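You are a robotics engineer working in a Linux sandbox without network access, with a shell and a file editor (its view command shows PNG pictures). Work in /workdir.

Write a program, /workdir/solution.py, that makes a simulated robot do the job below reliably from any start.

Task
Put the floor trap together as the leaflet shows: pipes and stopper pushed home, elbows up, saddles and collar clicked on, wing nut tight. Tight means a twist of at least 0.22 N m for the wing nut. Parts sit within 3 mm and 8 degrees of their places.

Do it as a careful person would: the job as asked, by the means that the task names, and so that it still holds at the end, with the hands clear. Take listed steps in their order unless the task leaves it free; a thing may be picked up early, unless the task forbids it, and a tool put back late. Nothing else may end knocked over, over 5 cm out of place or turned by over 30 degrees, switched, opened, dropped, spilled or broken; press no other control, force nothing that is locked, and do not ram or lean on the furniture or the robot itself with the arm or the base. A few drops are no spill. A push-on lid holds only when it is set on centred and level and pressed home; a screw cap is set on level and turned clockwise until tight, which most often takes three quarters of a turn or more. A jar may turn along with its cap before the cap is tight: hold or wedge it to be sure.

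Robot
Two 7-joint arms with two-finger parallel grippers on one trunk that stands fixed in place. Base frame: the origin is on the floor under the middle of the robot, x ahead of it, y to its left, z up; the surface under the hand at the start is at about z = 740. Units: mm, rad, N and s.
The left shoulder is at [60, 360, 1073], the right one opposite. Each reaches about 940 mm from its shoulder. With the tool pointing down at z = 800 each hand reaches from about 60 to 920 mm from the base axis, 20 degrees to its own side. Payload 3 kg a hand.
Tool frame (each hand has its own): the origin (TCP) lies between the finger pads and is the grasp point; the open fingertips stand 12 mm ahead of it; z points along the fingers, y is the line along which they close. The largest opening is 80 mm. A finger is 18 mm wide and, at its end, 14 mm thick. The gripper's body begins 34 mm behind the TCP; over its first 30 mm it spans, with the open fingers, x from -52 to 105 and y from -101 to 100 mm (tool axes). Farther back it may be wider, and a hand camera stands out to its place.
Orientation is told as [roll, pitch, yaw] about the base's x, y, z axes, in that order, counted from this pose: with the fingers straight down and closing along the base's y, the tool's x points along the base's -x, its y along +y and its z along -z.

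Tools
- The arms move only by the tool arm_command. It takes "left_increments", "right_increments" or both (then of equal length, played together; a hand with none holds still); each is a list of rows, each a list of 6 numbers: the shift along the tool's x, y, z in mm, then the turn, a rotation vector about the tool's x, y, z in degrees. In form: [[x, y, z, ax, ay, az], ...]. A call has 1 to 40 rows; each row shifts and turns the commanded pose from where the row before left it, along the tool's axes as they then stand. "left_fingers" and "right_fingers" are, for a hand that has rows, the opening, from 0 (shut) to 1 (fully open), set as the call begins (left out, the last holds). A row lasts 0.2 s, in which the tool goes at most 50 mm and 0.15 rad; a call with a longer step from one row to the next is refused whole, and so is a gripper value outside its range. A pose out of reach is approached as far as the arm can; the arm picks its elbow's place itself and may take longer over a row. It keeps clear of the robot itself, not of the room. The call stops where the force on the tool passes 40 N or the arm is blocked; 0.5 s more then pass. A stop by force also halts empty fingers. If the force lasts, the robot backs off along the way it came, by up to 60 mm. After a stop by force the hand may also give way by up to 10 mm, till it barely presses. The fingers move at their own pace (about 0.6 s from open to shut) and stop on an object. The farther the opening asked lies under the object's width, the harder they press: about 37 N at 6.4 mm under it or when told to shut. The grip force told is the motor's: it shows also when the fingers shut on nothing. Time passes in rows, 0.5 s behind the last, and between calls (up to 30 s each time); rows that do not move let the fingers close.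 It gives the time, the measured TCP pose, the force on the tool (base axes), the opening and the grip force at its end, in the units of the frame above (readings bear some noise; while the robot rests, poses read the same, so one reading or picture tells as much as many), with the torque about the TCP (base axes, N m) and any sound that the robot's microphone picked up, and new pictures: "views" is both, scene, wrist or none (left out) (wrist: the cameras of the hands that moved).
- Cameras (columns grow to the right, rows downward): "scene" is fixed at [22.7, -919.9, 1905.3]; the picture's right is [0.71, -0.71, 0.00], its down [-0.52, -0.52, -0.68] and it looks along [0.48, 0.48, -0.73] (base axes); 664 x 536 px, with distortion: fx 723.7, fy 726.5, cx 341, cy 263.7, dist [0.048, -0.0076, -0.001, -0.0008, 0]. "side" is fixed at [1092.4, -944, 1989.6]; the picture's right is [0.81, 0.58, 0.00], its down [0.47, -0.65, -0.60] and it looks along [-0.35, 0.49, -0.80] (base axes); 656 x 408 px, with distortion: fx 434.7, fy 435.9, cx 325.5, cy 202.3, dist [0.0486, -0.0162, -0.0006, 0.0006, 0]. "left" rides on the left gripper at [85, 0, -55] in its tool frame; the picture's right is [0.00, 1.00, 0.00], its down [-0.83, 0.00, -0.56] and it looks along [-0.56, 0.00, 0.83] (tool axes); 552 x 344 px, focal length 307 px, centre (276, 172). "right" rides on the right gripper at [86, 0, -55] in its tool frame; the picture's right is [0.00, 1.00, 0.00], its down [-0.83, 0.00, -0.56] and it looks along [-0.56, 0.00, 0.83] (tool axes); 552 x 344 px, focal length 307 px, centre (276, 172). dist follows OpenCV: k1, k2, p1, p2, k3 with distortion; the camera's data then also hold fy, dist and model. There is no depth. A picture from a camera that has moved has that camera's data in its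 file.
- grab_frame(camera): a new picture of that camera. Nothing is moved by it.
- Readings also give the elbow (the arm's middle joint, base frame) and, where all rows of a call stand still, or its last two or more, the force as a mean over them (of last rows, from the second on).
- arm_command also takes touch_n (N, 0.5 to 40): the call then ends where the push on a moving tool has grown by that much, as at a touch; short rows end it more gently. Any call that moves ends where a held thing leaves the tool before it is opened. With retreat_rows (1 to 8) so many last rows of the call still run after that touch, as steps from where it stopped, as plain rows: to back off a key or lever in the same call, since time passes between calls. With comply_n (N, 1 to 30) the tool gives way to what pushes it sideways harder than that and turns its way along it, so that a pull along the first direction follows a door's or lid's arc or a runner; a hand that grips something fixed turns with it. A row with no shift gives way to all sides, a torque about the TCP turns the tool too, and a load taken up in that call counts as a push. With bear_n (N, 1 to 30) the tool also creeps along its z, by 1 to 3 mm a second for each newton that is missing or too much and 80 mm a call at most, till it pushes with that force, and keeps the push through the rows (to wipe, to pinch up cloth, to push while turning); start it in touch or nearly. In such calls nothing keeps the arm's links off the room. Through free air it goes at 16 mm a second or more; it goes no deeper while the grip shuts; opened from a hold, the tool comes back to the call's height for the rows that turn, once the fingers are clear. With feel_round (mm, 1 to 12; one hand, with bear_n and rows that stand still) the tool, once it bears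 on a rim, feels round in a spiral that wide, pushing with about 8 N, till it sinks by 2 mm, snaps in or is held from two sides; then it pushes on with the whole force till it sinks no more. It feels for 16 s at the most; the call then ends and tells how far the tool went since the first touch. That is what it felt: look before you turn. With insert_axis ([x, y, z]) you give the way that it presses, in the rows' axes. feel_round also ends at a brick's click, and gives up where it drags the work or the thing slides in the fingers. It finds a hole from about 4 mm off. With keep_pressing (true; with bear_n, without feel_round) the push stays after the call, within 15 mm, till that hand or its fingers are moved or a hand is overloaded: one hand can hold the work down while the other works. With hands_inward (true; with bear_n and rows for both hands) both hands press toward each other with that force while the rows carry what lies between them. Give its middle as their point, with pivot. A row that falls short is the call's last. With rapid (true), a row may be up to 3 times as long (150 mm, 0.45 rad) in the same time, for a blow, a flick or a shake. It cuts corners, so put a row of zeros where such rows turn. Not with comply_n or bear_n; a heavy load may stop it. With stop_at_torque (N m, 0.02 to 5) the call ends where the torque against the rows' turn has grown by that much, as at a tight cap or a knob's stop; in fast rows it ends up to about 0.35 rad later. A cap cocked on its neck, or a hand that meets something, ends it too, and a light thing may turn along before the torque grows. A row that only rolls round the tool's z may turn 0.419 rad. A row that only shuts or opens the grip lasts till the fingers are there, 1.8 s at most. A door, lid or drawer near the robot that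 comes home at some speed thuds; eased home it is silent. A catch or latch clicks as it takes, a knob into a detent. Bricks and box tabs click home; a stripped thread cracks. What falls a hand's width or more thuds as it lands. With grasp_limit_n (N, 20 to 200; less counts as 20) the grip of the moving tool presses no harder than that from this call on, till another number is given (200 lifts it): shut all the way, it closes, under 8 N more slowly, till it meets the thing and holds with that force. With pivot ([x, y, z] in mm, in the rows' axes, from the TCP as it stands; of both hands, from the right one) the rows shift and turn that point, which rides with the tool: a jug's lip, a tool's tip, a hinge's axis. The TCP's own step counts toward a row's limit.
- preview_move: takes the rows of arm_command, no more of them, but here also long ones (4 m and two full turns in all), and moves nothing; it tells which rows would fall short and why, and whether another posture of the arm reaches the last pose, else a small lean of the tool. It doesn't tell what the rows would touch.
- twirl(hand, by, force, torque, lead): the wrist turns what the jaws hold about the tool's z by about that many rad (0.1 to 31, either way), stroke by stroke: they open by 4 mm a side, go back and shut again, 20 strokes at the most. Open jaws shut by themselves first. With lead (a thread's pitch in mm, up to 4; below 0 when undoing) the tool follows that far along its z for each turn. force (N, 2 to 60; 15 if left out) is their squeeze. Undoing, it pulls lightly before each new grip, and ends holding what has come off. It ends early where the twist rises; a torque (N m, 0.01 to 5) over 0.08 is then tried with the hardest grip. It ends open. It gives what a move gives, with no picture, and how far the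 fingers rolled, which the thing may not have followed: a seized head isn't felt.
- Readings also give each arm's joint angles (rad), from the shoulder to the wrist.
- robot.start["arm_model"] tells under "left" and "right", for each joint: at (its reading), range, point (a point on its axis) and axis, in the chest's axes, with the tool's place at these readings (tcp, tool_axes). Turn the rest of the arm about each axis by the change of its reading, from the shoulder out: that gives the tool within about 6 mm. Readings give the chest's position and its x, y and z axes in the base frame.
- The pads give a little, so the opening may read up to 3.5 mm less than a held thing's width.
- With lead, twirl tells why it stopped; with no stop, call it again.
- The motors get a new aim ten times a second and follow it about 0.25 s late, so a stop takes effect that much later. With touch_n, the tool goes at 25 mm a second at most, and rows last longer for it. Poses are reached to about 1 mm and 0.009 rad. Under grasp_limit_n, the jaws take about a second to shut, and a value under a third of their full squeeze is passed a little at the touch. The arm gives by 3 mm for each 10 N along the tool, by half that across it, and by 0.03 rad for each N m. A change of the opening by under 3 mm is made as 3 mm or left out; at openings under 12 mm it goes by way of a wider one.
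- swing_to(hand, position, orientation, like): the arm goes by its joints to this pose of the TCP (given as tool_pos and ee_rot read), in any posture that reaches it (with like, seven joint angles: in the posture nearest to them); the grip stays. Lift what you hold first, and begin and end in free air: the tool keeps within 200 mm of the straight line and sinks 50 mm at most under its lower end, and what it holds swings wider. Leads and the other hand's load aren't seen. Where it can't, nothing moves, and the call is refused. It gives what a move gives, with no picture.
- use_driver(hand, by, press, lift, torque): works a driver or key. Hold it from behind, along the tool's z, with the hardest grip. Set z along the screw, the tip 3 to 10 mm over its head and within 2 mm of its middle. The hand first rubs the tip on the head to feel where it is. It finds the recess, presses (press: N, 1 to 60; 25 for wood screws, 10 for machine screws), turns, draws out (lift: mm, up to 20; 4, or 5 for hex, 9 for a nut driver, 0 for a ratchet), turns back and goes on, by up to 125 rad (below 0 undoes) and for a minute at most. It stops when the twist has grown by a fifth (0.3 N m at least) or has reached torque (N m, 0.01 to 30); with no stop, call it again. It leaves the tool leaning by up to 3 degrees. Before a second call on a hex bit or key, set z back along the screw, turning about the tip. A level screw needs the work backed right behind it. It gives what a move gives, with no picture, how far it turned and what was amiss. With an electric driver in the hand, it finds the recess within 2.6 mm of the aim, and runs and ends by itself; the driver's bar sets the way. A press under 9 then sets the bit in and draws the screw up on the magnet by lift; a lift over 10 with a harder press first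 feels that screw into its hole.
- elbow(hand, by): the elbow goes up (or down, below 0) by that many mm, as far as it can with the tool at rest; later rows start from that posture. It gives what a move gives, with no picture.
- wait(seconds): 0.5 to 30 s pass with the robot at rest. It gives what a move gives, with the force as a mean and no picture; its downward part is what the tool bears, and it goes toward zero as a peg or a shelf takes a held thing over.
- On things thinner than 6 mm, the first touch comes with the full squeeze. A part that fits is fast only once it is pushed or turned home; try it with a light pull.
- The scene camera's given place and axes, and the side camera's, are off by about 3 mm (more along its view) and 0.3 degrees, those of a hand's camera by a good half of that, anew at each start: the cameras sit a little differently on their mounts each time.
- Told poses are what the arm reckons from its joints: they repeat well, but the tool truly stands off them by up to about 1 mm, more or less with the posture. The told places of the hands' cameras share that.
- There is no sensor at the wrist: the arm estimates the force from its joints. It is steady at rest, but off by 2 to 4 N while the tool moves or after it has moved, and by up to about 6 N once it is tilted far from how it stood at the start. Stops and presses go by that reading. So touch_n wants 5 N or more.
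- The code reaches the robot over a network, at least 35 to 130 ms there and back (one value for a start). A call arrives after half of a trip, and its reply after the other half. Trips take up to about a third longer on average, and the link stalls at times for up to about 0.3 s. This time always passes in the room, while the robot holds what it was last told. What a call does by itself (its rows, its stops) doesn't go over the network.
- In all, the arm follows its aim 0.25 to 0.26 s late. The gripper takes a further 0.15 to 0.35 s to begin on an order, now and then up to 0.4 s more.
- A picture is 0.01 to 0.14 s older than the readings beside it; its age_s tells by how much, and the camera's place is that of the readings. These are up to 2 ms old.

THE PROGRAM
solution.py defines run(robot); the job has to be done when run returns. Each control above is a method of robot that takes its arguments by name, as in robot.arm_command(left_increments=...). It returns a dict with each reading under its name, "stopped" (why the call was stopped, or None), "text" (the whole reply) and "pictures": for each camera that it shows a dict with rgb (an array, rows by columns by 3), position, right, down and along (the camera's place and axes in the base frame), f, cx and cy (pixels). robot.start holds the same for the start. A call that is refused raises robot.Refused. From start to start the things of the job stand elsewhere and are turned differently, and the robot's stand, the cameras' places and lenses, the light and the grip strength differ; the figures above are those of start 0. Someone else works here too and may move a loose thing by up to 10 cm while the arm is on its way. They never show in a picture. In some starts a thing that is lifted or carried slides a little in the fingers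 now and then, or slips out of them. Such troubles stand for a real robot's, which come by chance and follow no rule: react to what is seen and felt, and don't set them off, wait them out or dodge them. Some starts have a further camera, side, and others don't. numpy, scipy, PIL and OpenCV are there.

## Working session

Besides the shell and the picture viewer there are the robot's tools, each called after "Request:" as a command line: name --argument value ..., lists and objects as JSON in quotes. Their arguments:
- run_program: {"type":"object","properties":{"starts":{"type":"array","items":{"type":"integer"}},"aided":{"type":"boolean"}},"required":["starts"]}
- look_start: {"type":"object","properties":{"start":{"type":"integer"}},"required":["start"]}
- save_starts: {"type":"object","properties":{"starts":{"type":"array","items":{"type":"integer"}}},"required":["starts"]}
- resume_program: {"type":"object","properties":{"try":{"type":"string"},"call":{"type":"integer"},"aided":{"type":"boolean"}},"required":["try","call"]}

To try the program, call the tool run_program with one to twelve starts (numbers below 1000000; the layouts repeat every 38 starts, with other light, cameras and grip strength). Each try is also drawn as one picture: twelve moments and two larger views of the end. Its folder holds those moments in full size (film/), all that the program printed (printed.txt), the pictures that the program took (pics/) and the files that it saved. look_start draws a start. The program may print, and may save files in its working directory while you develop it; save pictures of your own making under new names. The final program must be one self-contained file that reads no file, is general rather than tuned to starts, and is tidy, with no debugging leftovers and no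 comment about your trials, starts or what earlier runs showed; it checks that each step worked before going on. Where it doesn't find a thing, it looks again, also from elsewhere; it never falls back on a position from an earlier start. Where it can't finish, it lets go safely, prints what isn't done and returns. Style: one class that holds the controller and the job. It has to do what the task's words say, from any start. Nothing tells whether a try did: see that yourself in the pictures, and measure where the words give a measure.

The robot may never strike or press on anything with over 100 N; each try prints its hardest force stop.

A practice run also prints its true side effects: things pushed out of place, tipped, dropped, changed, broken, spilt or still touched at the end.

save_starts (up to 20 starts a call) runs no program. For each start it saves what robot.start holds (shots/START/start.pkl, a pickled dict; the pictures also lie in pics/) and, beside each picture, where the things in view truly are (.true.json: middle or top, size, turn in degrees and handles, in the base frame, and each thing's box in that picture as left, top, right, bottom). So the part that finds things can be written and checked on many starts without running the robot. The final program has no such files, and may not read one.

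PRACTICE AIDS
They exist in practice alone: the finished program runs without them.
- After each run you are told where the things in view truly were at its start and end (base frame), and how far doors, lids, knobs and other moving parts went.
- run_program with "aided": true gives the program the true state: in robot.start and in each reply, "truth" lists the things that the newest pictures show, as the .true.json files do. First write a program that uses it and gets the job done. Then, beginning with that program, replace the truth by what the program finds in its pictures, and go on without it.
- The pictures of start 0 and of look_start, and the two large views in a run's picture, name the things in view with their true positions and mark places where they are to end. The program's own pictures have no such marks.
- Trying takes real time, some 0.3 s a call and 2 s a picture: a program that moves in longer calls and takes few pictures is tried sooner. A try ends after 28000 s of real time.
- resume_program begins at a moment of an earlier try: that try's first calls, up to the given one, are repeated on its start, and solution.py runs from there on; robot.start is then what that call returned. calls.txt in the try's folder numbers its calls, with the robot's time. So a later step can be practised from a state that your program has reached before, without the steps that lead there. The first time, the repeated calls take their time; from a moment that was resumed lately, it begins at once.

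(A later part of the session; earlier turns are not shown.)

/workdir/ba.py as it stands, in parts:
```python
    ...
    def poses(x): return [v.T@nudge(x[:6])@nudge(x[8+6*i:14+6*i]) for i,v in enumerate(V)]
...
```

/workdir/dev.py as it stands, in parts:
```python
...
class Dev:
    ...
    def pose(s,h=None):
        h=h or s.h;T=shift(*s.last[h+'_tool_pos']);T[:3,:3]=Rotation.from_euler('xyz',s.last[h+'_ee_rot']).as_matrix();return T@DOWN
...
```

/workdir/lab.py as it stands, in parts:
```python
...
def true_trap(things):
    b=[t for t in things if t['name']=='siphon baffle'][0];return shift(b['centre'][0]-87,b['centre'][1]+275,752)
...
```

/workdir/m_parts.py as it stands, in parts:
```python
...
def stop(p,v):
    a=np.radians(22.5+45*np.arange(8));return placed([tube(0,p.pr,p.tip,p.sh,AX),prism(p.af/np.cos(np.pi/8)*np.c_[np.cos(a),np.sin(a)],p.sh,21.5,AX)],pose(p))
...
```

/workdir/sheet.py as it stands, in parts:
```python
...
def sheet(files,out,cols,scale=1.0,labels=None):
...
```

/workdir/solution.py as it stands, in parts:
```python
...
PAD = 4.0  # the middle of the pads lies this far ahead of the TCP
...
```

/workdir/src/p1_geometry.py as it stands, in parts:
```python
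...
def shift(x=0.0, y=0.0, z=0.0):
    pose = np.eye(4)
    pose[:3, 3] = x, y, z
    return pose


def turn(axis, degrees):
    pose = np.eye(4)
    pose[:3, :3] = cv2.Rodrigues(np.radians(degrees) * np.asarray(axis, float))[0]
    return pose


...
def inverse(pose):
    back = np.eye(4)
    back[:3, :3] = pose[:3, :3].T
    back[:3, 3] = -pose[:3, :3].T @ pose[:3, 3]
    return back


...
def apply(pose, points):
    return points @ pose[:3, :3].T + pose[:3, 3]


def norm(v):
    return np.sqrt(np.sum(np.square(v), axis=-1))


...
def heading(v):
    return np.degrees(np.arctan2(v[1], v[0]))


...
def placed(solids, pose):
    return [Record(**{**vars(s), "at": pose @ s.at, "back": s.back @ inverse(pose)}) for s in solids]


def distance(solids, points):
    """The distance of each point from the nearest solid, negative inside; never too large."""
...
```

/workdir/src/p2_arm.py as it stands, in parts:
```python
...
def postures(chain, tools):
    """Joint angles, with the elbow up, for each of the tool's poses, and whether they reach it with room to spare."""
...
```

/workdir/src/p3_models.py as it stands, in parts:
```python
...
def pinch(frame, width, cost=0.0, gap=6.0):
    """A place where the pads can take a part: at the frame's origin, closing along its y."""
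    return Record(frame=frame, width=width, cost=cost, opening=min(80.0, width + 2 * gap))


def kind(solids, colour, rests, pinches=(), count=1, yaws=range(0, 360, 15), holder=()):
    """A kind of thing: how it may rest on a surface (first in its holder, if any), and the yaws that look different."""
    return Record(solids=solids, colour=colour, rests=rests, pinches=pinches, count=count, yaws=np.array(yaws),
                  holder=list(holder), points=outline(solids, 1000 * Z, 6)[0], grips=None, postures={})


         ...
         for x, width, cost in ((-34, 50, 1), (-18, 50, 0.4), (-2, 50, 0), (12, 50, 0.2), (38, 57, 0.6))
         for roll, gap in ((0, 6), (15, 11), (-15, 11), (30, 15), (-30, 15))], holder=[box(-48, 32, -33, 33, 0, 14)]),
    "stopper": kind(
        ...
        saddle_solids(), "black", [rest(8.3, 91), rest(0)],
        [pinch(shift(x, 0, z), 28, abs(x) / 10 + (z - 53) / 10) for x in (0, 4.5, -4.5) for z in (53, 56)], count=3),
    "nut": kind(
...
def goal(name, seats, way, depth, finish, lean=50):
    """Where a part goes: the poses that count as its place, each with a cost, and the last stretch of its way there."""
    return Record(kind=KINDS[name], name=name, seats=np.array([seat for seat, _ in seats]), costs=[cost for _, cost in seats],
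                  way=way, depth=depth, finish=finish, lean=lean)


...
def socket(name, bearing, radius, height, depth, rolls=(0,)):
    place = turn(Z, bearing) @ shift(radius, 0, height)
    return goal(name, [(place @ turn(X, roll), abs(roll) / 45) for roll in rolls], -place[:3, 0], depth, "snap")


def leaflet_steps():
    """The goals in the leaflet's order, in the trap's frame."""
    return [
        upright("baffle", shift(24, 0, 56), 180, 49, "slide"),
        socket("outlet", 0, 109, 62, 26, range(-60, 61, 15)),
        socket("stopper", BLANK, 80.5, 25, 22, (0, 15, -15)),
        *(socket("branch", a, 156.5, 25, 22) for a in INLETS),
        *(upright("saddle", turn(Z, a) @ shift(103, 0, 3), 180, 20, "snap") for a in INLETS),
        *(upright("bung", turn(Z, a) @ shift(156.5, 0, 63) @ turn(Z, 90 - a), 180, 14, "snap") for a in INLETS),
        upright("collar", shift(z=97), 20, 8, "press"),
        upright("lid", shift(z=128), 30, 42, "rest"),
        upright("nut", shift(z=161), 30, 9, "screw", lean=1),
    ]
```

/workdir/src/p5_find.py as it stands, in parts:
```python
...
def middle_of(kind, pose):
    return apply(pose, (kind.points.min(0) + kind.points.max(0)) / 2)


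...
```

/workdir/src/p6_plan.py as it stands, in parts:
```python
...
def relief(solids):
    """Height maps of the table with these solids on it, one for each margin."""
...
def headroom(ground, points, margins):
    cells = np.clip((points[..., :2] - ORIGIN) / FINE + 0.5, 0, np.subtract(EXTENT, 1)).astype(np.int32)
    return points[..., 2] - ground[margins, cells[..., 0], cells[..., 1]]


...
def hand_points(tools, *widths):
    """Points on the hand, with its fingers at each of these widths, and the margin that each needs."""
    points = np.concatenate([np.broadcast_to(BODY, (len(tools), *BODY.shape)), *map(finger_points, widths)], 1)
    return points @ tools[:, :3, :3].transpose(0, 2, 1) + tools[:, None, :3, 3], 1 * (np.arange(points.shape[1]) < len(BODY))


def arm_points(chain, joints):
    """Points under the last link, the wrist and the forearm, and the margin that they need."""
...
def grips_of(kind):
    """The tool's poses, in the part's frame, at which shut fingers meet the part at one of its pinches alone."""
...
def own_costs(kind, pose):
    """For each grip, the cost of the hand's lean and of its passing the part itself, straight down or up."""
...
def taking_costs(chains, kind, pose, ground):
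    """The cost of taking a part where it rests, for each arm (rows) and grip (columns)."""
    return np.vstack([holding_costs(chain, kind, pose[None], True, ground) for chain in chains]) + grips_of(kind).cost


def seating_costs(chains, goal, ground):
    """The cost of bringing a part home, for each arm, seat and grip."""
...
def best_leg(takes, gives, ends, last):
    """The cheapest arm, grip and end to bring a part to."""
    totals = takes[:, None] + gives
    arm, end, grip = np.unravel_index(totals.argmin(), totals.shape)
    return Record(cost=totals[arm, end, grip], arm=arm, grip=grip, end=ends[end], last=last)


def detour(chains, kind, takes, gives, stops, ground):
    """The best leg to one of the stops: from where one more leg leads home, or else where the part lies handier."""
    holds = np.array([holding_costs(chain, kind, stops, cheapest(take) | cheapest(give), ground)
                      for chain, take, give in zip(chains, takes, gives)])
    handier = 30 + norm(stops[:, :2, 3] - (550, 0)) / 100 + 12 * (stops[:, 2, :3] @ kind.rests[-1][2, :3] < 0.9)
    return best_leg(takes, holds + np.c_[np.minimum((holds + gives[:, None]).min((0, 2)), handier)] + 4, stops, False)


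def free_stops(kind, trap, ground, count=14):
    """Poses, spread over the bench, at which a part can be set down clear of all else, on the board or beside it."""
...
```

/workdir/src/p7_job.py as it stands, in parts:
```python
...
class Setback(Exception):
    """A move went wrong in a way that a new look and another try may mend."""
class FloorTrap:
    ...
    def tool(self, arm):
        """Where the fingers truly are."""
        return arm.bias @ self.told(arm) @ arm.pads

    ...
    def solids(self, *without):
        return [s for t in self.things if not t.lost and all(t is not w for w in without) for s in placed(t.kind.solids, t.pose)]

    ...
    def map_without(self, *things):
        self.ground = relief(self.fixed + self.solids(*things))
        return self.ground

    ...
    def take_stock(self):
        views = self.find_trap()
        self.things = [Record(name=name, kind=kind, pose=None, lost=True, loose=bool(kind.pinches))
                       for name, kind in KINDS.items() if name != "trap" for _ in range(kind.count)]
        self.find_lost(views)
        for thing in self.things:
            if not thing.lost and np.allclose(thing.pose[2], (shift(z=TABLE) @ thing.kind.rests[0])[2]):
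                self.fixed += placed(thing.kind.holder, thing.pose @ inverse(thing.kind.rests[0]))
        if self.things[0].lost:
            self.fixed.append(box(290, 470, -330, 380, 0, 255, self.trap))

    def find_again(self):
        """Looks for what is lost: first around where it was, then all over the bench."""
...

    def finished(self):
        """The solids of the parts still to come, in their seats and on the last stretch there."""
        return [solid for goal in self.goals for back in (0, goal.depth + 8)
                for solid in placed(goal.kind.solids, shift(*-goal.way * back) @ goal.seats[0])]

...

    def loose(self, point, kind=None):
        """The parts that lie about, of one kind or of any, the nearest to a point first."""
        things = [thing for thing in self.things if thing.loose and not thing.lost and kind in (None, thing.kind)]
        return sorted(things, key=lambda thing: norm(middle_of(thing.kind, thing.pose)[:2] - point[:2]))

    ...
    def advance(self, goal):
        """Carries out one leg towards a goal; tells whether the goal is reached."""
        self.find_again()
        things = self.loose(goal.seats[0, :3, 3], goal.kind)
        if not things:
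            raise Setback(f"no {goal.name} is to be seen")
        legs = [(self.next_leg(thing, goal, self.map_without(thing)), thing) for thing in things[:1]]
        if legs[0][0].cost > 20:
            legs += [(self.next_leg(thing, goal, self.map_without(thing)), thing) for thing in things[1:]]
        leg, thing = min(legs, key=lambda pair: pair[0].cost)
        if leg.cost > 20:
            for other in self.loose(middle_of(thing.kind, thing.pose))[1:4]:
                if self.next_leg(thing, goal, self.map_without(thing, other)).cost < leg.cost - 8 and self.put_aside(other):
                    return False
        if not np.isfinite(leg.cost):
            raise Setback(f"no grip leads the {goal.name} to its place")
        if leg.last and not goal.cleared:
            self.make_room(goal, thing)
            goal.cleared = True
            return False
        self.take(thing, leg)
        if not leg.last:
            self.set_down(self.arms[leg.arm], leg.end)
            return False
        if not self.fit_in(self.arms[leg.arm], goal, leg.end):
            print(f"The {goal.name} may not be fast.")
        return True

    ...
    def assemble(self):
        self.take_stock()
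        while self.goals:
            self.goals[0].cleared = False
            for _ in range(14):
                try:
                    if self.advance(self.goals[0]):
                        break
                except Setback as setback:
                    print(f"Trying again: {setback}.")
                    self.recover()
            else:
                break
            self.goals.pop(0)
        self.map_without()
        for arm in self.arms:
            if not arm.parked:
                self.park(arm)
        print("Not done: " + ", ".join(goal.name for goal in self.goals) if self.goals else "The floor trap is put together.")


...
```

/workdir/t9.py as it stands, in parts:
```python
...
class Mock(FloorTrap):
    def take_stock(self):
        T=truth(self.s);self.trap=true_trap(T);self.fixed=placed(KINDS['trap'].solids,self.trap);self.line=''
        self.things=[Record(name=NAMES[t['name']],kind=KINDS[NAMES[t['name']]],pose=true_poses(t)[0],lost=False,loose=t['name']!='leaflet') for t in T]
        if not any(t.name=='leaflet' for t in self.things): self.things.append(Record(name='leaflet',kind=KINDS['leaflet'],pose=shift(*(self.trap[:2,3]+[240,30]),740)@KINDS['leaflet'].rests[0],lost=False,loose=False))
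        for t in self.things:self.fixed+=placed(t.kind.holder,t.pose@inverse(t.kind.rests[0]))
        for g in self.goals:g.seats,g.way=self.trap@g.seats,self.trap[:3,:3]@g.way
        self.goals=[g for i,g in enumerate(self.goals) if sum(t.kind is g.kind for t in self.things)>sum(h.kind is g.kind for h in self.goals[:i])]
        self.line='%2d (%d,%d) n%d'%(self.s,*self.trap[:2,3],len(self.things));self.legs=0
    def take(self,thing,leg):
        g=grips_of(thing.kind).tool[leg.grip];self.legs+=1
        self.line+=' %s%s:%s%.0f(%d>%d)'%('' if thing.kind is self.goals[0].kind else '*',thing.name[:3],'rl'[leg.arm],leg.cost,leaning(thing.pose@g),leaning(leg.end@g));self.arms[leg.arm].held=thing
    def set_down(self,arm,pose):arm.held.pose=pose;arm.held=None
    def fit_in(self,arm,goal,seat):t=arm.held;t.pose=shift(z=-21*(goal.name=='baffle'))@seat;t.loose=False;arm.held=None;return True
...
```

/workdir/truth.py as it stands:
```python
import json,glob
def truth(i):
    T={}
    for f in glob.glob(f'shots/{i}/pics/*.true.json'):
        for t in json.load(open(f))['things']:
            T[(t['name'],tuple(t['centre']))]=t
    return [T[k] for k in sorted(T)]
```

```bash
cd /workdir && python3 - <<'E'
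s=open('src/p7_job.py').read()
s=s.replace("def loose(self, point, kind=None)","def loose(self, point, name=None)").replace("kind in (None, thing.kind)","name in (None, thing.name)").replace("self.loose(goal.seats[0, :3, 3], goal.kind)","self.loose(goal.seats[0, :3, 3], goal.name)")
open('src/p7_job.py','w').write(s)
E
export OMP_NUM_THREADS=1; (python3 t9.py 0 1 2 3 > tmp/o1 2>&1 &  python3 t9.py 4 5 6 7 > tmp/o2 2>&1; wait); cat tmp/o1 tmp/o2
```

```text
 0 (695,-80) n16 baf:r1(2>0) out:l8(1>2) out:r3(19>17) sto:l3(19>19) bra:l7(13>13) bra:r1(3>0) bra:l2(3>0) bra:l1(3>0) sad:r12(21>69) sad:r1(10>10) sad:r48(0>0) sad:l14(10>80) sad:l1(10>10) legs 13 t16 !!! Trying again: no grip leads the saddle to its place.
 1 (644,70) n16 baf:r1(2>0) *bun:l6(0>0) out:l1(1>0) sto:l7(0>0) sto:l3(19>19) bra:l5(12>10) bra:l2(3>0) bra:l1(3>0) sad:r14(10>80) sad:l12(21>69) sad:r1(10>10) sad:r5(0>0) sad:l1(10>10) sad:r12(21>69) sad:r1(10>10) bun:l1(10>10) bun:l1(0>0) bun:l1(10>10) col:r3(19>20) lid:r1(0>0) nut:l2(0>0) legs 21 t20 
 2 (644,-80) n16 baf:r1(2>0) out:l5(1>2) out:r1(2>0) sto:l7(10>10) sto:l3(19>19) bra:l6(3>3) bra:r1(3>0) bra:l1(3>0) bra:l1(3>0) sad:r14(10>80) sad:r1(10>10) sad:r47(0>0) sad:l12(21>69) sad:l1(10>10) legs 14 t18 !!! Trying again: no grip leads the saddle to its place.
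 3 (644,-80) n16 baf:r1(2>0) out:l5(1>2) out:r1(2>0) sto:l3(19>19) bra:r5(12>10) bra:l2(3>0) bra:l1(3>0) sad:r12(21>69) sad:r1(10>10) sad:r12(21>69) sad:l1(10>10) sad:r49(9>9) sad:l12(21>69) sad:l1(10>10) bun:r1(0>0) bun:l1(0>0) legs 16 t25 !!! Trying again: no grip leads the bung to its place.
 4 (644,-80) n16 baf:r1(2>0) out:l5(1>2) out:r1(2>0) sto:l7(0>0) sto:l3(19>19) bra:l6(3>3) bra:r1(3>0) bra:l2(3>0) bra:l1(3>0) sad:r1(10>10) sad:r12(21>69) sad:l1(10>10) legs 12 t13 !!! Trying again: no grip leads the saddle to its place.
 5 (694,20) n16 baf:r1(2>0) out:l35(1>2) out:r35(2>2) out:r35(2>2) out:r35(2>2) out:r35(2>2) out:r35(2>2) out:r35(2>2) out:r35(2>2) out:r35(2>2) out:r35(2>2) out:r35(2>2) out:r35(2>2) out:r35(2>2) out:r35(2>2) legs 15 t41 !!! Not done: outlet, stopper, branch, branch, branch, saddle, saddle, saddle, bung, bung, bung, collar, lid, nut
 6 (695,20) n16 baf:r1(2>0) out:l37(1>2) out:l36(2>2) out:l36(2>2) out:l36(2>2) out:l36(2>2) out:l36(2>2) out:l36(2>2) out:l36(2>2) out:l36(2>2) out:l36(2>2) out:l36(2>2) out:l36(2>2) out:l36(2>2) out:l36(2>2) legs 15 t44 !!! Not done: outlet, stopper, branch, branch, branch, saddle, saddle, saddle, bung, bung, bung, collar, lid, nut
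 7 (694,-80) n16 baf:r1(2>0) out:l7(1>2) out:r3(19>17) sto:l8(10>10) sto:l3(19>19) bra:l6(3>3) bra:r1(3>0) bra:l4(3>0) bra:l1(3>0) sad:r12(21>69) sad:r1(10>10) sad:r12(21>69) sad:l1(10>10) sad:r14(10>80) sad:r1(10>10) bun:r1(0>0) bun:l1(0>0) legs 17 t11 !!! Trying again: no grip leads the bung to its place.
```

```bash
cd /workdir && cat > t10.py <<'E'
from t9 import *
def diag(m,tag,kind,poses,ground):
    g=grips_of(kind);own=np.array([own_costs(kind,p) for p in poses]);r,c=np.nonzero(np.isfinite(own));tools=poses[r]@g.tool[c]
    pts,mm=hand_points(tools,g.opening[c],g.width[c]);hr=headroom(ground,pts,mm);hb=hr[:,mm==1].min(1);hf=hr[:,mm==0].min(1)
    line='%s grips %d own %d body %d fingers %d both %d'%(tag,len(g.tool),len(r),(hb>=0).sum(),(hf>=0).sum(),((hb>=0)&(hf>=0)).sum())
    k=(hb>=0)&(hf>=0)
    for h,ch in zip('rl',m.chains):
        q,ok=postures(ch,tools);a=headroom(ground,*arm_points(ch,q)).min(1);line+=' | %s ik %d +hand %d +arm %d'%(h,ok.sum(),(ok&k).sum(),(ok&k&(a>=0)).sum())
        if (ok&k).any() and not (ok&k&(a>=0)).any():line+=' best %.0f'%a[ok&k].max()
    print(line)
class M(Mock):
    def advance(self,goal):
        self.n=getattr(self,'n',0)+1 if getattr(self,'g',None) is goal else 0;self.g=goal
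        if self.n>3:self.recover()
        return super().advance(goal)
    def recover(self):
        g=self.goals[0];th=self.loose(g.seats[0,:3,3],g.name)[0];ground=self.map_without(th)
        print(self.line);print(g.name,(inverse(self.trap)@th.pose)[:3,3],'yaw %.0f'%heading(th.pose[:3,1]));diag(self,'  take',th.kind,th.pose[None],ground);diag(self,'  seat',th.kind,g.seats,ground);diag(self,'  entry',th.kind,shift(*-g.way*(g.depth+8))@g.seats,ground)
        im=np.clip((self.map_without()[0]-740)*2,0,255).astype(np.uint8)[100:420,100:750][::-1,::-1];ims.append(cv2.applyColorMap(im,cv2.COLORMAP_TURBO))
        raise SystemError
if __name__=='__main__':
  ims=[]
  for s in map(int,sys.argv[1:]):
    m=M(Record(start=st));m.s=s
    try:m.assemble()
    except SystemError:pass
  if ims:sheet(ims,'tmp/a.png',2,1.1,sys.argv[1:])
E
export OMP_NUM_THREADS=1; python3 t10.py 0 2 3 4 5 7
```

```text
Trying again: no grip leads the saddle to its place.
 0 (695,-80) n16 baf:r1(2>0) out:l8(1>2) out:r3(19>17) sto:l3(19>19) bra:l7(13>13) bra:r1(3>0) bra:l2(3>0) bra:l1(3>0) sad:r12(21>69) sad:r1(10>10) sad:r48(0>0) sad:l14(10>80) sad:l1(10>10)
saddle [ 141.54 -106.04   -3.7 ] yaw 126
  take grips 302 own 86 body 0 fingers 16 both 0 | r ik 3 +hand 0 +arm 0 | l ik 0 +hand 0 +arm 0
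  seat grips 302 own 376 body 50 fingers 316 both 50 | r ik 204 +hand 38 +arm 38 | l ik 256 +hand 50 +arm 50
  entry grips 302 own 376 body 142 fingers 376 both 142 | r ik 228 +hand 120 +arm 114 | l ik 264 +hand 132 +arm 126
Trying again: no grip leads the saddle to its place.
 2 (644,-80) n16 baf:r1(2>0) out:l5(1>2) out:r1(2>0) sto:l7(10>10) sto:l3(19>19) bra:l6(3>3) bra:r1(3>0) bra:l1(3>0) bra:l1(3>0) sad:r14(10>80) sad:r1(10>10) sad:r47(0>0) sad:l12(21>69) sad:l1(10>10)
saddle [ 179.47 -127.46   -3.7 ] yaw 169
  take grips 302 own 86 body 0 fingers 16 both 0 | r ik 20 +hand 0 +arm 0 | l ik 0 +hand 0 +arm 0
  seat grips 302 own 376 body 50 fingers 324 both 50 | r ik 232 +hand 50 +arm 50 | l ik 300 +hand 50 +arm 50
  entry grips 302 own 376 body 142 fingers 376 both 142 | r ik 234 +hand 102 +arm 96 | l ik 316 +hand 120 +arm 114
Trying again: no grip leads the bung to its place.
 3 (644,-80) n16 baf:r1(2>0) out:l5(1>2) out:r1(2>0) sto:l3(19>19) bra:r5(12>10) bra:l2(3>0) bra:l1(3>0) sad:r12(21>69) sad:r1(10>10) sad:r12(21>69) sad:l1(10>10) sad:r49(9>9) sad:l12(21>69) sad:l1(10>10) bun:r1(0>0) bun:l1(0>0)
bung [164.  83. -12.] yaw -28
  take grips 120 own 72 body 0 fingers 72 both 0 | r ik 21 +hand 0 +arm 0 | l ik 10 +hand 0 +arm 0
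  seat grips 120 own 144 body 116 fingers 144 both 116 | r ik 108 +hand 88 +arm 88 | l ik 78 +hand 66 +arm 66
  entry grips 120 own 144 body 136 fingers 144 both 136 | r ik 108 +hand 102 +arm 98 | l ik 78 +hand 78 +arm 78
Trying again: no grip leads the saddle to its place.
 4 (644,-80) n16 baf:r1(2>0) out:l5(1>2) out:r1(2>0) sto:l7(0>0) sto:l3(19>19) bra:l6(3>3) bra:r1(3>0) bra:l2(3>0) bra:l1(3>0) sad:r1(10>10) sad:r12(21>69) sad:l1(10>10)
saddle [136.13 -26.01  -3.7 ] yaw 74
  take grips 302 own 86 body 0 fingers 16 both 0 | r ik 20 +hand 0 +arm 0 | l ik 0 +hand 0 +arm 0
  seat grips 302 own 376 body 50 fingers 324 both 50 | r ik 232 +hand 50 +arm 50 | l ik 300 +hand 50 +arm 50
  entry grips 302 own 376 body 142 fingers 376 both 142 | r ik 234 +hand 102 +arm 96 | l ik 316 +hand 120 +arm 114
 5 (694,20) n16 baf:r1(2>0) out:l35(1>2) out:r35(2>2) out:r35(2>2) out:r35(2>2)
outlet [ -94.  -140.    27.3] yaw -90
  take grips 1720 own 280 body 130 fingers 182 both 100 | r ik 209 +hand 90 +arm 90 | l ik 171 +hand 89 +arm 89
  seat grips 1720 own 1140 body 348 fingers 573 both 286 | r ik 404 +hand 11 +arm 11 | l ik 483 +hand 25 +arm 25
  entry grips 1720 own 1140 body 414 fingers 960 both 414 | r ik 258 +hand 13 +arm 13 | l ik 350 +hand 34 +arm 34
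Trying again: no grip leads the bung to its place.
 7 (694,-80) n16 baf:r1(2>0) out:l7(1>2) out:r3(19>17) sto:l7(10>10) sto:l3(19>19) bra:l6(3>3) bra:r1(3>0) bra:l4(3>0) bra:l1(3>0) sad:r12(21>69) sad:r1(10>10) sad:r12(21>69) sad:l1(10>10) sad:r14(10>80) sad:r1(10>10) bun:r1(0>0) bun:l1(0>0)
bung [181.  56. -12.] yaw 26
  take grips 120 own 72 body 1 fingers 44 both 1 | r ik 6 +hand 0 +arm 0 | l ik 0 +hand 0 +arm 0
  seat grips 120 own 144 body 116 fingers 144 both 116 | r ik 104 +hand 88 +arm 88 | l ik 64 +hand 60 +arm 60
  entry grips 120 own 144 body 136 fingers 144 both 136 | r ik 104 +hand 102 +arm 98 | l ik 76 +hand 72 +arm 72
```

View /workdir/tmp/a.png

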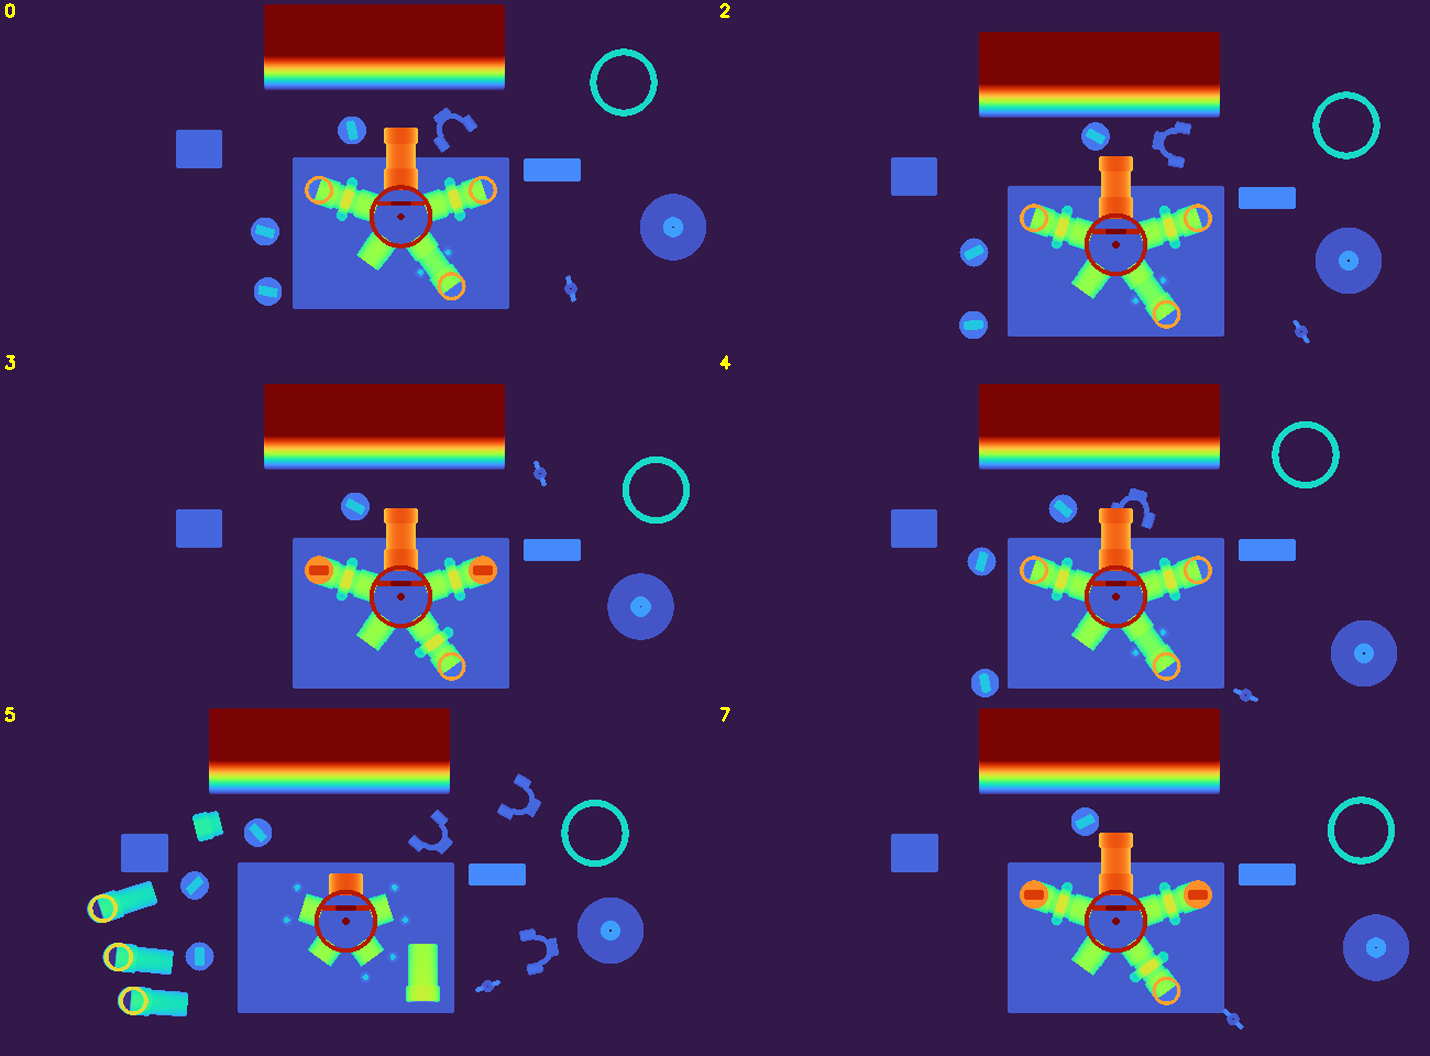

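```bash
cd /workdir && cat > t12.py <<'E'
from t9 import *
for s in map(int,sys.argv[1:]):
    m=Mock(Record(start=st));m.s=s;m.take_stock();g=m.goals[1];k=g.kind;G=grips_of(k)
    th=m.loose(g.seats[0,:3,3],'outlet')[0];ground=m.map_without(th);g.lean=80
    C=seating_costs(m.chains,g,ground);print(s,m.trap[:2,3],np.isfinite(C).sum((1,2)))
    seen=set()
    for i in np.argsort(C.ravel())[:60]:
        a,v,j=np.unravel_index(i,C.shape)
        if not np.isfinite(C[a,v,j]):break
        T=inverse(m.trap)@g.seats[v]@G.tool[j];c=apply(T,PAD*Z);key=(a,*T[:3,2].round(2),round(c[0]))
        if key in seen:continue
        seen.add(key);q=postures(m.chains[a],[m.trap@T])[0]
        if len(seen)<7:print('  ','rl'[a],'%.1f'%C[a,v,j],'r %.0f'%c[0],'lean %.0f roll %.0f'%(np.degrees(np.arcsin(T[0,2])),np.degrees(np.arcsin(T[2,1]))),'cam out' if T[0,0]>0 else 'cam in','griproll %.0f'%np.degrees(np.arcsin(G.tool[j][2,1])),q[0],'arm room %.0f'%headroom(ground,*arm_points(m.chains[a],q)).min())
E
export OMP_NUM_THREADS=1; python3 t12.py 5 0 1; python3 - <<'E'
import sys;sys.argv=sys.argv[:1]
from t9 import *
print([(s,*map(int,true_trap(truth(s))[:2,3]),len(truth(s))) for s in range(38)])
E
```

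```text
5 [694.  20.] [0 2]
   l 2.6 r 121 lean 10 roll 30 cam out griproll 30 [ 0.26  1.11  0.18  1.11  0.46  0.63 -3.12] arm room 73
0 [695. -80.] [11  0]
   r 1.8 r 121 lean 10 roll -15 cam out griproll -15 [ 0.28  1.04  0.08  1.19  0.2   0.68 -2.95] arm room 26
   r 2.1 r 107 lean 0 roll -30 cam out griproll -30 [ 0.18  1.07  0.16  1.12  0.49  0.88 -3.2 ] arm room 58
   r 2.7 r 121 lean 10 roll -30 cam out griproll -30 [ 0.17  1.03  0.19  1.24  0.51  0.62 -3.23] arm room 45
1 [644.  70.] [ 6 78]
   l 0.8 r 121 lean 0 roll 0 cam out griproll 0 [ 0.39  1.    0.    1.17  0.    0.97 -2.75] arm room 67
   l 0.8 r 121 lean 0 roll 15 cam out griproll 15 [ 0.29  0.95  0.08  1.29  0.25  0.82 -2.97] arm room 80
   l 0.9 r 107 lean 0 roll 0 cam out griproll 0 [ 0.4   0.95  0.    1.27  0.    0.93 -2.74] arm room 47
   l 1.1 r 107 lean 0 roll 15 cam out griproll 15 [ 0.29  0.91  0.08  1.38  0.26  0.78 -2.98] arm room 69
   l 1.3 r 107 lean -10 roll 15 cam out griproll 15 [ 0.28  1.02  0.08  1.14  0.27  1.09 -2.98] arm room 101
   l 1.4 r 121 lean 10 roll 0 cam out griproll 0 [ 0.42  0.91 -0.03  1.39 -0.07  0.68 -2.68] arm room 30
[(0, 695, -80, 15), (1, 644, 70, 15), (2, 644, -80, 15), (3, 644, -80, 15), (4, 644, -80, 15), (5, 694, 20, 15), (6, 695, 20, 15), (7, 694, -80, 15), (8, 644, -80, 15), (9, 644, 20, 15), (10, 694, -30, 15), (11, 645, -80, 15), (12, 695, 70, 15), (13, 644, -80, 15), (14, 644, -80, 15), (15, 644, -30, 15), (16, 694, 70, 15), (17, 644, -30, 15), (18, 644, -80, 15), (19, 644, -30, 15), (20, 694, 70, 15), (21, 694, 20, 15), (22, 694, 20, 15), (23, 644, -80, 15), (24, 644, -80, 15), (25, 645, 20, 15), (26, 644, 20, 15), (27, 644, 20, 15), (28, 694, -130, 15), (29, 645, -80, 15), (30, 695, -30, 15), (31, 644, -80, 15), (32, 644, -80, 15), (33, 644, -80, 15), (34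, 644, -30, 15), (35, 644, 70, 15), (36, 644, -30, 15), (37, 694, 20, 15)]
```

```bash
cd /workdir && python3 - <<'E'
s=open('src/p3_models.py').read()
s=s.replace("for roll, gap in ((0, 6), (15, 11), (-15, 11), (30, 15), (-30, 15))]","for roll, gap in ((0, 6), (0, 15), (15, 11), (-15, 11))]")
s=s.replace("26, range(-60, 61, 15))","26, range(-40, 41, 10))")
s=s.replace("""[pinch(shift(x, 0, z), 28, abs(x) / 10 + (z - 53) / 10) for x in (0, 4.5, -4.5) for z in (53, 56)], count=3),""",
"""[pinch(shift(x, 0, z), 28, abs(x) / 10 + (z - 53) / 10) for x in (0, 5, -5) for z in (53, 56)]
        + [pinch(shift(-5, y, 8), 15.6, 1) for y in (31, -31)] + [pinch(shift(-5, 0, 49.5) @ turn(X, 90), 17, 1)]
        + [pinch(shift(-5, 0, 22) @ turn(X, a) @ shift(y=23), 7.5, 1.5) for a in (32, 148)], count=3),""")
s=s.replace("abs(roll) / 45) for roll","abs(roll) / 60) for roll")
open('src/p3_models.py','w').write(s)
s=open('src/p7_job.py').read()
a=s.index('    def finished(');b=s.index('    def recover(')
s=s[:a]+'''    def to_come(self, *stretches):
        """The solids of the parts not yet fitted, at these shares of the last stretch to their seats."""
        return [solid for goal in self.goals for share in stretches
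                for solid in placed(goal.kind.solids, shift(*-goal.way * share * (goal.depth + 8)) @ goal.seats[0])]

    def loose(self, point, name=None):
        """The parts that lie about, of one kind or of any, the nearest to a point first."""
        things = [thing for thing in self.things if thing.loose and not thing.lost and name in (None, thing.name)]
        return sorted(things, key=lambda thing: norm(middle_of(thing.kind, thing.pose)[:2] - point[:2]))

    def aside(self, thing, *without):
        """The leg to a stop where a part is in no one's way and can still be taken when the rest is built."""
        takes = taking_costs(self.chains, thing.kind, thing.pose, self.map_without(thing, *without))
        later = relief(self.fixed + self.solids(thing) + self.to_come(0, 1))
        stops = [stop for stop in free_stops(thing.kind, self.trap, later) if norm(stop[:2, 3] - thing.pose[:2, 3]) > 80]
        if not stops or not np.isfinite(takes).any():
            return Record(cost=np.inf)
        goal = next(goal for goal in self.goals if goal.kind is thing.kind)
        return detour(self.chains, thing.kind, takes, seating_costs(self.chains, goal, self.ground).min(1), np.array(stops), later)

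    def homeward(self, thing, goal, *without):
        """The next leg of a part's way: home, if that is easy, or else to a stop from where it is."""
        ground = self.map_without(thing, *without)
        takes, seats = taking_costs(self.chains, thing.kind, thing.pose, ground), seating_costs(self.chains, goal, ground)
        leg = best_leg(takes, seats, goal.seats, True)
        if leg.cost > 7 and np.isfinite(takes).any() and len(stops := free_stops(thing.kind, self.trap, ground)):
            leg = min(leg, detour(self.chains, thing.kind, takes, seats.min(1), stops, ground), key=lambda way: way.cost)
        return leg

    def in_the_way(self):
        """A part that a pipe would run into, or that would be hard to take once the trap is built, if there is one."""
        built = self.fixed + self.solids(*self.loose(self.trap[:3, 3]))
        for thing in self.loose(self.trap[:3, 3]):
            gap = distance(self.to_come(0, 1), apply(thing.pose, thing.kind.points)).min()
            if thing.kind is not self.goals[0].kind and thing.judged is not thing.pose and gap < 150:
                last = max(k for k, goal in enumerate(self.goals) if goal.kind is thing.kind)
                before = [s for goal in self.goals[:last] for s in placed(goal.kind.solids, goal.seats[0])]
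                now, then = (taking_costs(self.chains, thing.kind, thing.pose, relief(built + more)).min() for more in ([], before))
                if gap < 8 or then > max(now + 2, 5):
                    return thing
                thing.judged = thing.pose
        return None

    def unblock(self, thing, planner):
        """The part to move next and its leg: this part, or a neighbour that keeps the hand from it."""
        leg = planner(thing)
        if leg.cost > 25:
            for other in self.loose(middle_of(thing.kind, thing.pose))[1:4]:
                if planner(thing, other).cost < min(leg.cost - 15, 99) and np.isfinite((away := self.aside(other)).cost):
                    return other, away
        return thing, leg

    def choose(self, goal):
        """The part to move next, and its leg."""
        while thing := self.in_the_way():
            chosen, leg = self.unblock(thing, self.aside)
            if np.isfinite(leg.cost):
                return chosen, leg
            thing.judged = thing.pose
        options = []
        for thing in self.loose(goal.seats[0, :3, 3], goal.name):
            options.append((thing, self.homeward(thing, goal)))
            if options[-1][1].cost < 25:
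                return options[-1]
        if not options:
            raise Setback(f"no {goal.name} is to be seen")
        thing, leg = self.unblock(min(options, key=lambda option: option[1].cost)[0], lambda part, *more: self.homeward(part, goal, *more))
        if not np.isfinite(leg.cost):
            raise Setback(f"no grip leads the {goal.name} to its place")
        return thing, leg

    def advance(self, goal):
        """Carries out one leg towards a goal; tells whether the goal is reached."""
        self.find_again()
        thing, leg = self.choose(goal)
        self.take(thing, leg)
        if not leg.last:
            self.set_down(self.arms[leg.arm], leg.end)
            return False
        if not self.fit_in(self.arms[leg.arm], goal, leg.end):
            print(f"The {goal.name} may not be fast.")
        return True

'''+s[b:]
s=s.replace("            self.goals[0].cleared = False\n","").replace("lost=True, loose=bool(kind.pinches))","lost=True, loose=bool(kind.pinches), judged=None)")
open('src/p7_job.py','w').write(s)
s=open('t9.py').read()
s=s.replace("lost=False,loose=t[","judged=None,lost=False,loose=t[")
open('t9.py','w').write(s)
E
export OMP_NUM_THREADS=1; (python3 t9.py $(seq 0 18) > tmp/o1 2>&1 &  python3 t9.py $(seq 19 37) > tmp/o2 2>&1; wait); cat tmp/o1 tmp/o2 | sed -E 's/ n16 baf:r[12]\(2>0\)//; s/ (bra|bun|lid|nut|sad):[rl][12]\([0-9]+>[0-9]+\)/ \1/g; s/Trying again://' | cut -c1-330
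```

```text
Still running in the background as job /tmp/bash_jobs.1000/f25b00f81a85 (pid 3169).
```

```bash
cd /workdir; cat /tmp/bash_jobs.1000/f25b00f81a85/rc 2>/dev/null; ps aux | grep t9.py | head -4; cat tmp/o1 tmp/o2 | sed -E 's/ n16 baf:r[12]\(2>0\)//; s/ (bra|bun|lid|nut|sad):[rl][12]\([0-9]+>[0-9]+\)/ \1/g; s/Trying again://' | cut -c1-330
```

```text
0
agent     3199  0.0  0.0   4320  2612 ?        S    12:54   0:00 grep t9.py
 0 (695,-80) out:l7(1>2) out:r2(12>14) sto:l3(19>19) bra:l7(13>13) bra bra bra sad:r12(21>69) sad sad:r47(9>9) sad:l13(10>80) sad sad:r48(9>9) sad:l47(0>0) sad:l12(21>69) sad bun bun legs 19 t43 !!!  no grip leads the bung to its place.
 1 (644,70) n16 *bun:l6(0>0) *bra:l6(6>6) baf:r1(2>0) out:l1(1>0) sto:l3(19>19) bra bra bra sad:r14(10>80) sad:r12(21>69) sad sad:r5(0>0) sad sad:r12(21>69) sad bun bun bun col:r3(19>20) lid nut legs 21 t18 
 2 (644,-80) n16 *sad:r50(18>18) baf:r1(2>0) out:l4(11>31) sto:l7(10>10) sto:l3(19>19) bra:l6(3>3) bra bra bra sad:r13(10>80) sad sad:l47(0>0) sad:l12(21>69) sad sad:r47(0>0) sad:l12(21>69) sad bun bun legs 19 t45 !!!  no grip leads the bung to its place.
 3 (644,-80) out:l5(1>2) out:r1(2>0) sto:l3(19>19) bra:r5(12>10) bra bra sad:r12(21>69) sad sad:r12(21>69) sad sad:r49(11>10) sad:l12(21>69) sad bun bun legs 16 t23 !!!  no grip leads the bung to its place.
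 4 (644,-80) n16 *sad:r49(1>1) baf:r1(2>0) out:l5(1>2) out:r1(2>0) sto:l7(0>0) sto:l3(19>19) bra:l6(3>3) bra bra bra sad sad:l12(21>69) sad sad:r12(21>69) sad bun:l4(30>30) bun legs 17 t16 !!!  no grip leads the bung to its place.
 5 (694,20) out:l4(11>31) sto:l3(19>19) bra:l6(3>3) bra bra bra sad:r14(10>80) sad sad:r50(10>10) sad:l48(0>0) sad:l48(0>0) sad:l48(0>0) sad:l48(0>0) sad:l48(0>0) sad:l48(0>0) sad:l48(0>0) sad:l48(0>0) sad:l48(0>0) sad:l48(0>0) sad:l48(0>0) sad:l48(0>0) sad:l48(0>0) legs 23 t102 !!! Not done: saddle, saddle, bung, bung, bung, co
 6 (695,20) out:l9(1>2) out:l4(12>31) sto:l3(19>19) bra:l6(3>3) bra bra bra sad:r12(21>69) sad sad:r49(0>0) sad:l12(21>69) sad sad:r49(10>10) sad:l49(10>10) sad:l49(10>10) sad:l49(10>10) sad:l49(10>10) sad:l49(10>10) sad:l49(10>10) sad:l49(10>10) sad:l49(10>10) sad:l49(10>10) sad:l49(10>10) sad:l49(10>10) sad:l49(10>10) sad:l49(
 7 (694,-80) out:l6(1>2) out:r2(15>25) sto:l7(10>10) sto:l3(19>19) bra:l6(3>3) bra bra:l4(3>0) bra sad:r12(21>69) sad sad:r13(21>69) sad sad:r14(10>80) sad bun bun legs 17 t10 !!!  no grip leads the bung to its place.
 8 (644,-80) n16 *sad:r5(0>0) baf:r1(2>0) out:l4(11>31) sto:l3(19>19) bra:r5(12>10) bra:l4(3>0) bra sad sad:r12(21>69) sad sad bun bun legs 13 t7 !!!  no grip leads the bung to its place.
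 9 (644,20) n16 *bun:l5(0>0) baf:r1(2>0) out:l5(1>2) out:l1(2>0) sto:l3(19>19) bra:l5(12>10) bra bra sad:r13(21>69) sad sad:r12(21>69) sad sad:r52(18>18) sad:r12(21>69) sad bun bun bun col:r3(19>20) lid nut:r0(0>0) legs 21 t23 
10 (694,-30) n16 *sad:r7(10>10) baf:r1(2>0) out:l7(1>2) out:r3(19>26) sto:l3(19>19) bra:r5(33>30) bra bra sad:r12(21>69) sad sad:r13(21>69) sad sad bun:l6(19>19) bun bun bun col:r3(20>20) lid nut:r0(0>0) legs 20 t12 
11 (645,-80) out:l4(11>31) sto:l3(19>19) bra:l6(3>3) bra bra bra sad:r12(21>69) sad sad:l12(21>69) sad sad:r12(21>69) sad bun:l6(19>19) bun bun bun col:r3(19>19) lid nut:r0(0>0) legs 20 t14 
12 (695,70) out:l6(1>2) out:l2(12>14) sto:l3(19>19) bra:l6(3>3) bra bra bra sad:r12(21>69) sad:r12(21>69) sad sad:r5(0>0) sad sad:r49(0>0) sad:l12(21>69) sad bun bun bun:l4(30>30) col:r3(19>19) lid nut:r0(0>0) legs 22 t32 
13 (644,-80) out:l7(17>16) out:r1(2>0) sto:l6(0>0) sto:l3(19>19) bra:l6(3>3) bra bra bra sad sad:r12(21>69) sad sad:r12(21>69) sad bun:l6(19>19) bun bun bun col:r3(20>19) lid nut:r0(0>0) legs 21 t15 
14 (644,-80) n16 *bun:r6(0>0) baf:r1(2>0) out:l6(11>12) out:r1(2>0) sto:l3(20>19) bra:l6(3>3) bra bra bra sad:r12(21>69) sad:r13(21>69) sad sad sad:r12(21>69) sad bun:l5(0>0) bun bun bun col:r3(19>19) lid nut:r0(0>0) legs 22 t15 
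15 (644,-30) out:l3(11>14) sto:l3(19>19) bra:r5(12>10) bra bra sad:r13(10>80) sad sad:r12(21>69) sad sad:r48(9>9) sad:l12(21>69) sad bun:l3(19>19) bun bun col:r3(20>20) lid nut:r0(0>0) legs 19 t24 
16 (694,70) n16 *bun:l5(10>10) baf:r1(2>0) out:l7(1>2) out:l2(12>14) sto:l3(19>19) bra:l6(3>3) bra bra bra sad:r12(21>69) sad sad:r13(21>69) sad sad:r51(18>18) sad:l49(0>0) sad:l12(21>69) sad bun bun bun col:r4(30>30) lid nut:r0(0>0) legs 23 t38 
17 (644,-30) n16 *bun:l5(10>10) baf:r1(2>0) out:l6(1>2) out:r1(2>0) sto:l4(29>29) bra:l6(3>3) bra bra bra sad:r12(21>69) sad sad:r13(10>80) sad sad:r49(9>9) sad:l12(21>69) sad bun bun bun col:r3(20>20) lid nut:r0(0>0) legs 22 t26 
18 (644,-80) out:l7(18>17) out:r1(2>0) sto:l3(19>19) bra:r3(6>10) bra bra sad:r12(21>69) sad:r13(10>80) sad sad sad:r48(0>0) sad:l12(21>69) sad bun:l5(10>10) bun bun bun col:r3(20>20) lid nut:r0(0>0) legs 21 t29 
19 (644,-30) n16 *bun:l5(10>10) baf:r1(2>0) out:l2(11>14) sto:l3(19>19) bra:r3(6>10) bra bra sad:r12(21>69) sad sad:r49(0>0) sad:l12(21>69) sad sad:r49(0>0) sad:l12(21>69) sad bun bun bun col:r3(19>19) lid nut:r0(0>0) legs 21 t44 
20 (694,70) n16 *bun:l6(19>19) baf:r1(2>0) out:l2(11>14) sto:l3(19>19) bra:l6(3>3) bra bra bra sad:r12(21>69) sad:r12(21>69) sad sad:r5(0>0) sad legs 13 t11 !!!  no grip leads the saddle to its place.
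21 (694,20) n16 *bun:l6(10>10) baf:r1(2>0) out:l8(11>12) out:l4(12>31) sto:l3(19>19) bra:l6(3>3) bra bra:l3(3>0) bra sad:r48(0>0) sad:r14(10>80) sad sad:r49(0>0) sad:l48(0>0) sad:l48(0>0) sad:l48(0>0) sad:l48(0>0) sad:l48(0>0) sad:l48(0>0) sad:l48(0>0) sad:l48(0>0) sad:l48(0>0) sad:l48(0>0) sad:l48(0>0) sad:l48(0>0) sad:l48(0>0)
22 (694,20) n16 *sad:r52(21>21) baf:r1(2>0) out:l8(1>2) out:l4(12>31) sto:l4(19>19) bra:l7(13>13) bra bra bra sad:r14(10>80) sad sad:l13(10>80) sad sad:r12(21>69) sad bun:l3(19>19) bun bun:l3(19>19) col:r3(20>19) lid nut:r0(0>0) legs 21 t17 
23 (644,-80) n16 *sad:r48(10>10) baf:r1(2>0) out:l4(11>31) sto:l3(19>19) bra:l7(3>3) bra bra bra sad:r12(21>69) sad:l12(21>69) sad:l13(21>69) sad sad sad bun:l5(29>29) bun bun:l3(10>10) col:r3(20>20) lid nut:r0(0>0) legs 20 t19 
24 (644,-80) out:l6(11>12) out:r1(2>0) sto:l3(19>19) bra:r5(3>0) bra:l4(23>19) bra sad:r12(21>69) sad sad:r13(21>69) sad sad:r47(1>0) sad:l12(21>69) sad bun:l4(30>30) bun legs 16 t26 !!!  no grip leads the bung to its place.
25 (645,20) n16 *bun:l5(10>10) baf:r1(2>0) out:l3(1>29) sto:l3(19>19) bra:l5(12>10) bra bra sad sad:r13(10>80) sad sad:r50(9>9) sad:r12(21>69) sad bun bun bun col:r3(19>19) lid nut:r0(0>0) legs 19 t23 
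26 (644,20) n16 *bun:l5(0>0) baf:r1(2>0) out:l7(17>16) out:l1(2>0) sto:l3(19>19) bra:l7(12>10) bra bra sad:r13(10>80) sad:r14(10>80) sad sad:r9(0>0) sad:l5(29>29) sad:r51(0>0) sad:r12(21>69) sad bun bun bun col:r3(20>20) lid nut:l0(0>0) legs 22 t28 
27 (644,20) n16 *sad:r5(0>0) baf:r1(2>0) out:l7(11>12) out:l1(2>0) sto:l7(0>0) sto:l3(19>19) bra:l5(12>10) bra bra sad sad:r12(21>69) sad sad:r48(0>0) sad:l13(10>80) sad bun bun bun col:r3(19>19) lid nut:r0(0>0) legs 21 t30 
28 (694,-130) n16 *bun:l7(29>29) baf:r1(2>0) out:l7(11>12) out:r2(15>14) sto:l4(29>29) bra:r6(33>30) bra bra sad:r12(21>69) sad:r13(21>69) sad sad legs 12 t7 !!!  no grip leads the saddle to its place.
29 (645,-80) n16 *sad:r48(0>0) *bra:l6(3>3) baf:r1(2>0) out:l4(11>31) sto:l3(19>19) bra bra bra sad:r13(21>69) sad:r12(21>69) sad sad:l12(21>69) sad sad bun:l5(10>10) bun legs 16 t16 !!!  no grip leads the bung to its place.
30 (695,-30) out:l9(1>2) out:r4(19>26) sto:l8(19>19) sto:l3(19>19) bra:l6(3>3) bra bra bra sad:r12(21>69) sad sad:r48(9>9) sad:l12(21>69) sad legs 14 t16 !!!  no grip leads the saddle to its place.
31 (644,-80) n16 *bun:r5(0>0) baf:r1(2>0) out:l6(1>2) out:r1(2>0) sto:l3(20>19) bra:l6(3>3) bra bra bra sad sad sad:r48(0>0) sad:l13(10>80) sad bun bun legs 16 t21 !!!  no grip leads the bung to its place.
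32 (644,-80) n16 *bun:l8(29>29) baf:r1(2>0) out:l7(18>17) out:r1(2>0) sto:l8(10>10) sto:l3(19>19) bra:l6(3>3) bra bra bra sad:r13(10>80) sad sad:r13(21>69) sad sad:r50(0>0) sad:l12(21>69) sad bun bun bun:l9(50>50) col:r3(19>20) lid nut:r0(0>0) legs 23 t31 
33 (644,-80) out:l6(1>2) out:r1(2>0) sto:l8(0>0) sto:l3(19>19) bra:l6(3>3) bra bra bra sad:r12(21>69) sad:r12(21>69) sad sad *lid:r5(0>0) sad:r12(21>69) sad bun:r3(10>10) bun bun col:r3(19>19) lid nut:l0(0>0) legs 22 t26 
34 (644,-30) out:l5(1>2) out:r1(2>0) sto:l3(19>19) bra:l6(3>3) bra bra bra sad:r12(21>69) sad sad:r12(21>69) sad legs 12 t9 !!!  no grip leads the saddle to its place.
35 (644,70) out:l6(8>7) out:l1(2>0) sto:l8(0>0) sto:l3(19>19) bra:l5(3>0) bra bra sad sad:r49(0>0) sad:r12(21>69) sad sad:r49(0>0) sad:r12(21>69) sad bun bun bun col:r3(19>20) lid nut:r0(0>0) legs 21 t36 
36 (644,-30) out:l7(17>16) out:r1(2>0) sto:l3(20>19) bra:l6(3>3) bra bra:l3(13>10) bra sad:r13(10>80) sad:r12(21>69) sad sad:r14(10>80) sad sad bun bun legs 16 t10 !!!  no grip leads the bung to its place.
37 (694,20) n16 *bun:l8(30>30) baf:r1(2>0) out:l4(11>31) sto:l3(19>19) bra:l6(3>3) bra bra bra sad sad:r55(30>30) sad:r13(21>69) sad legs 12 t12 !!!  no grip leads the saddle to its place.
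```

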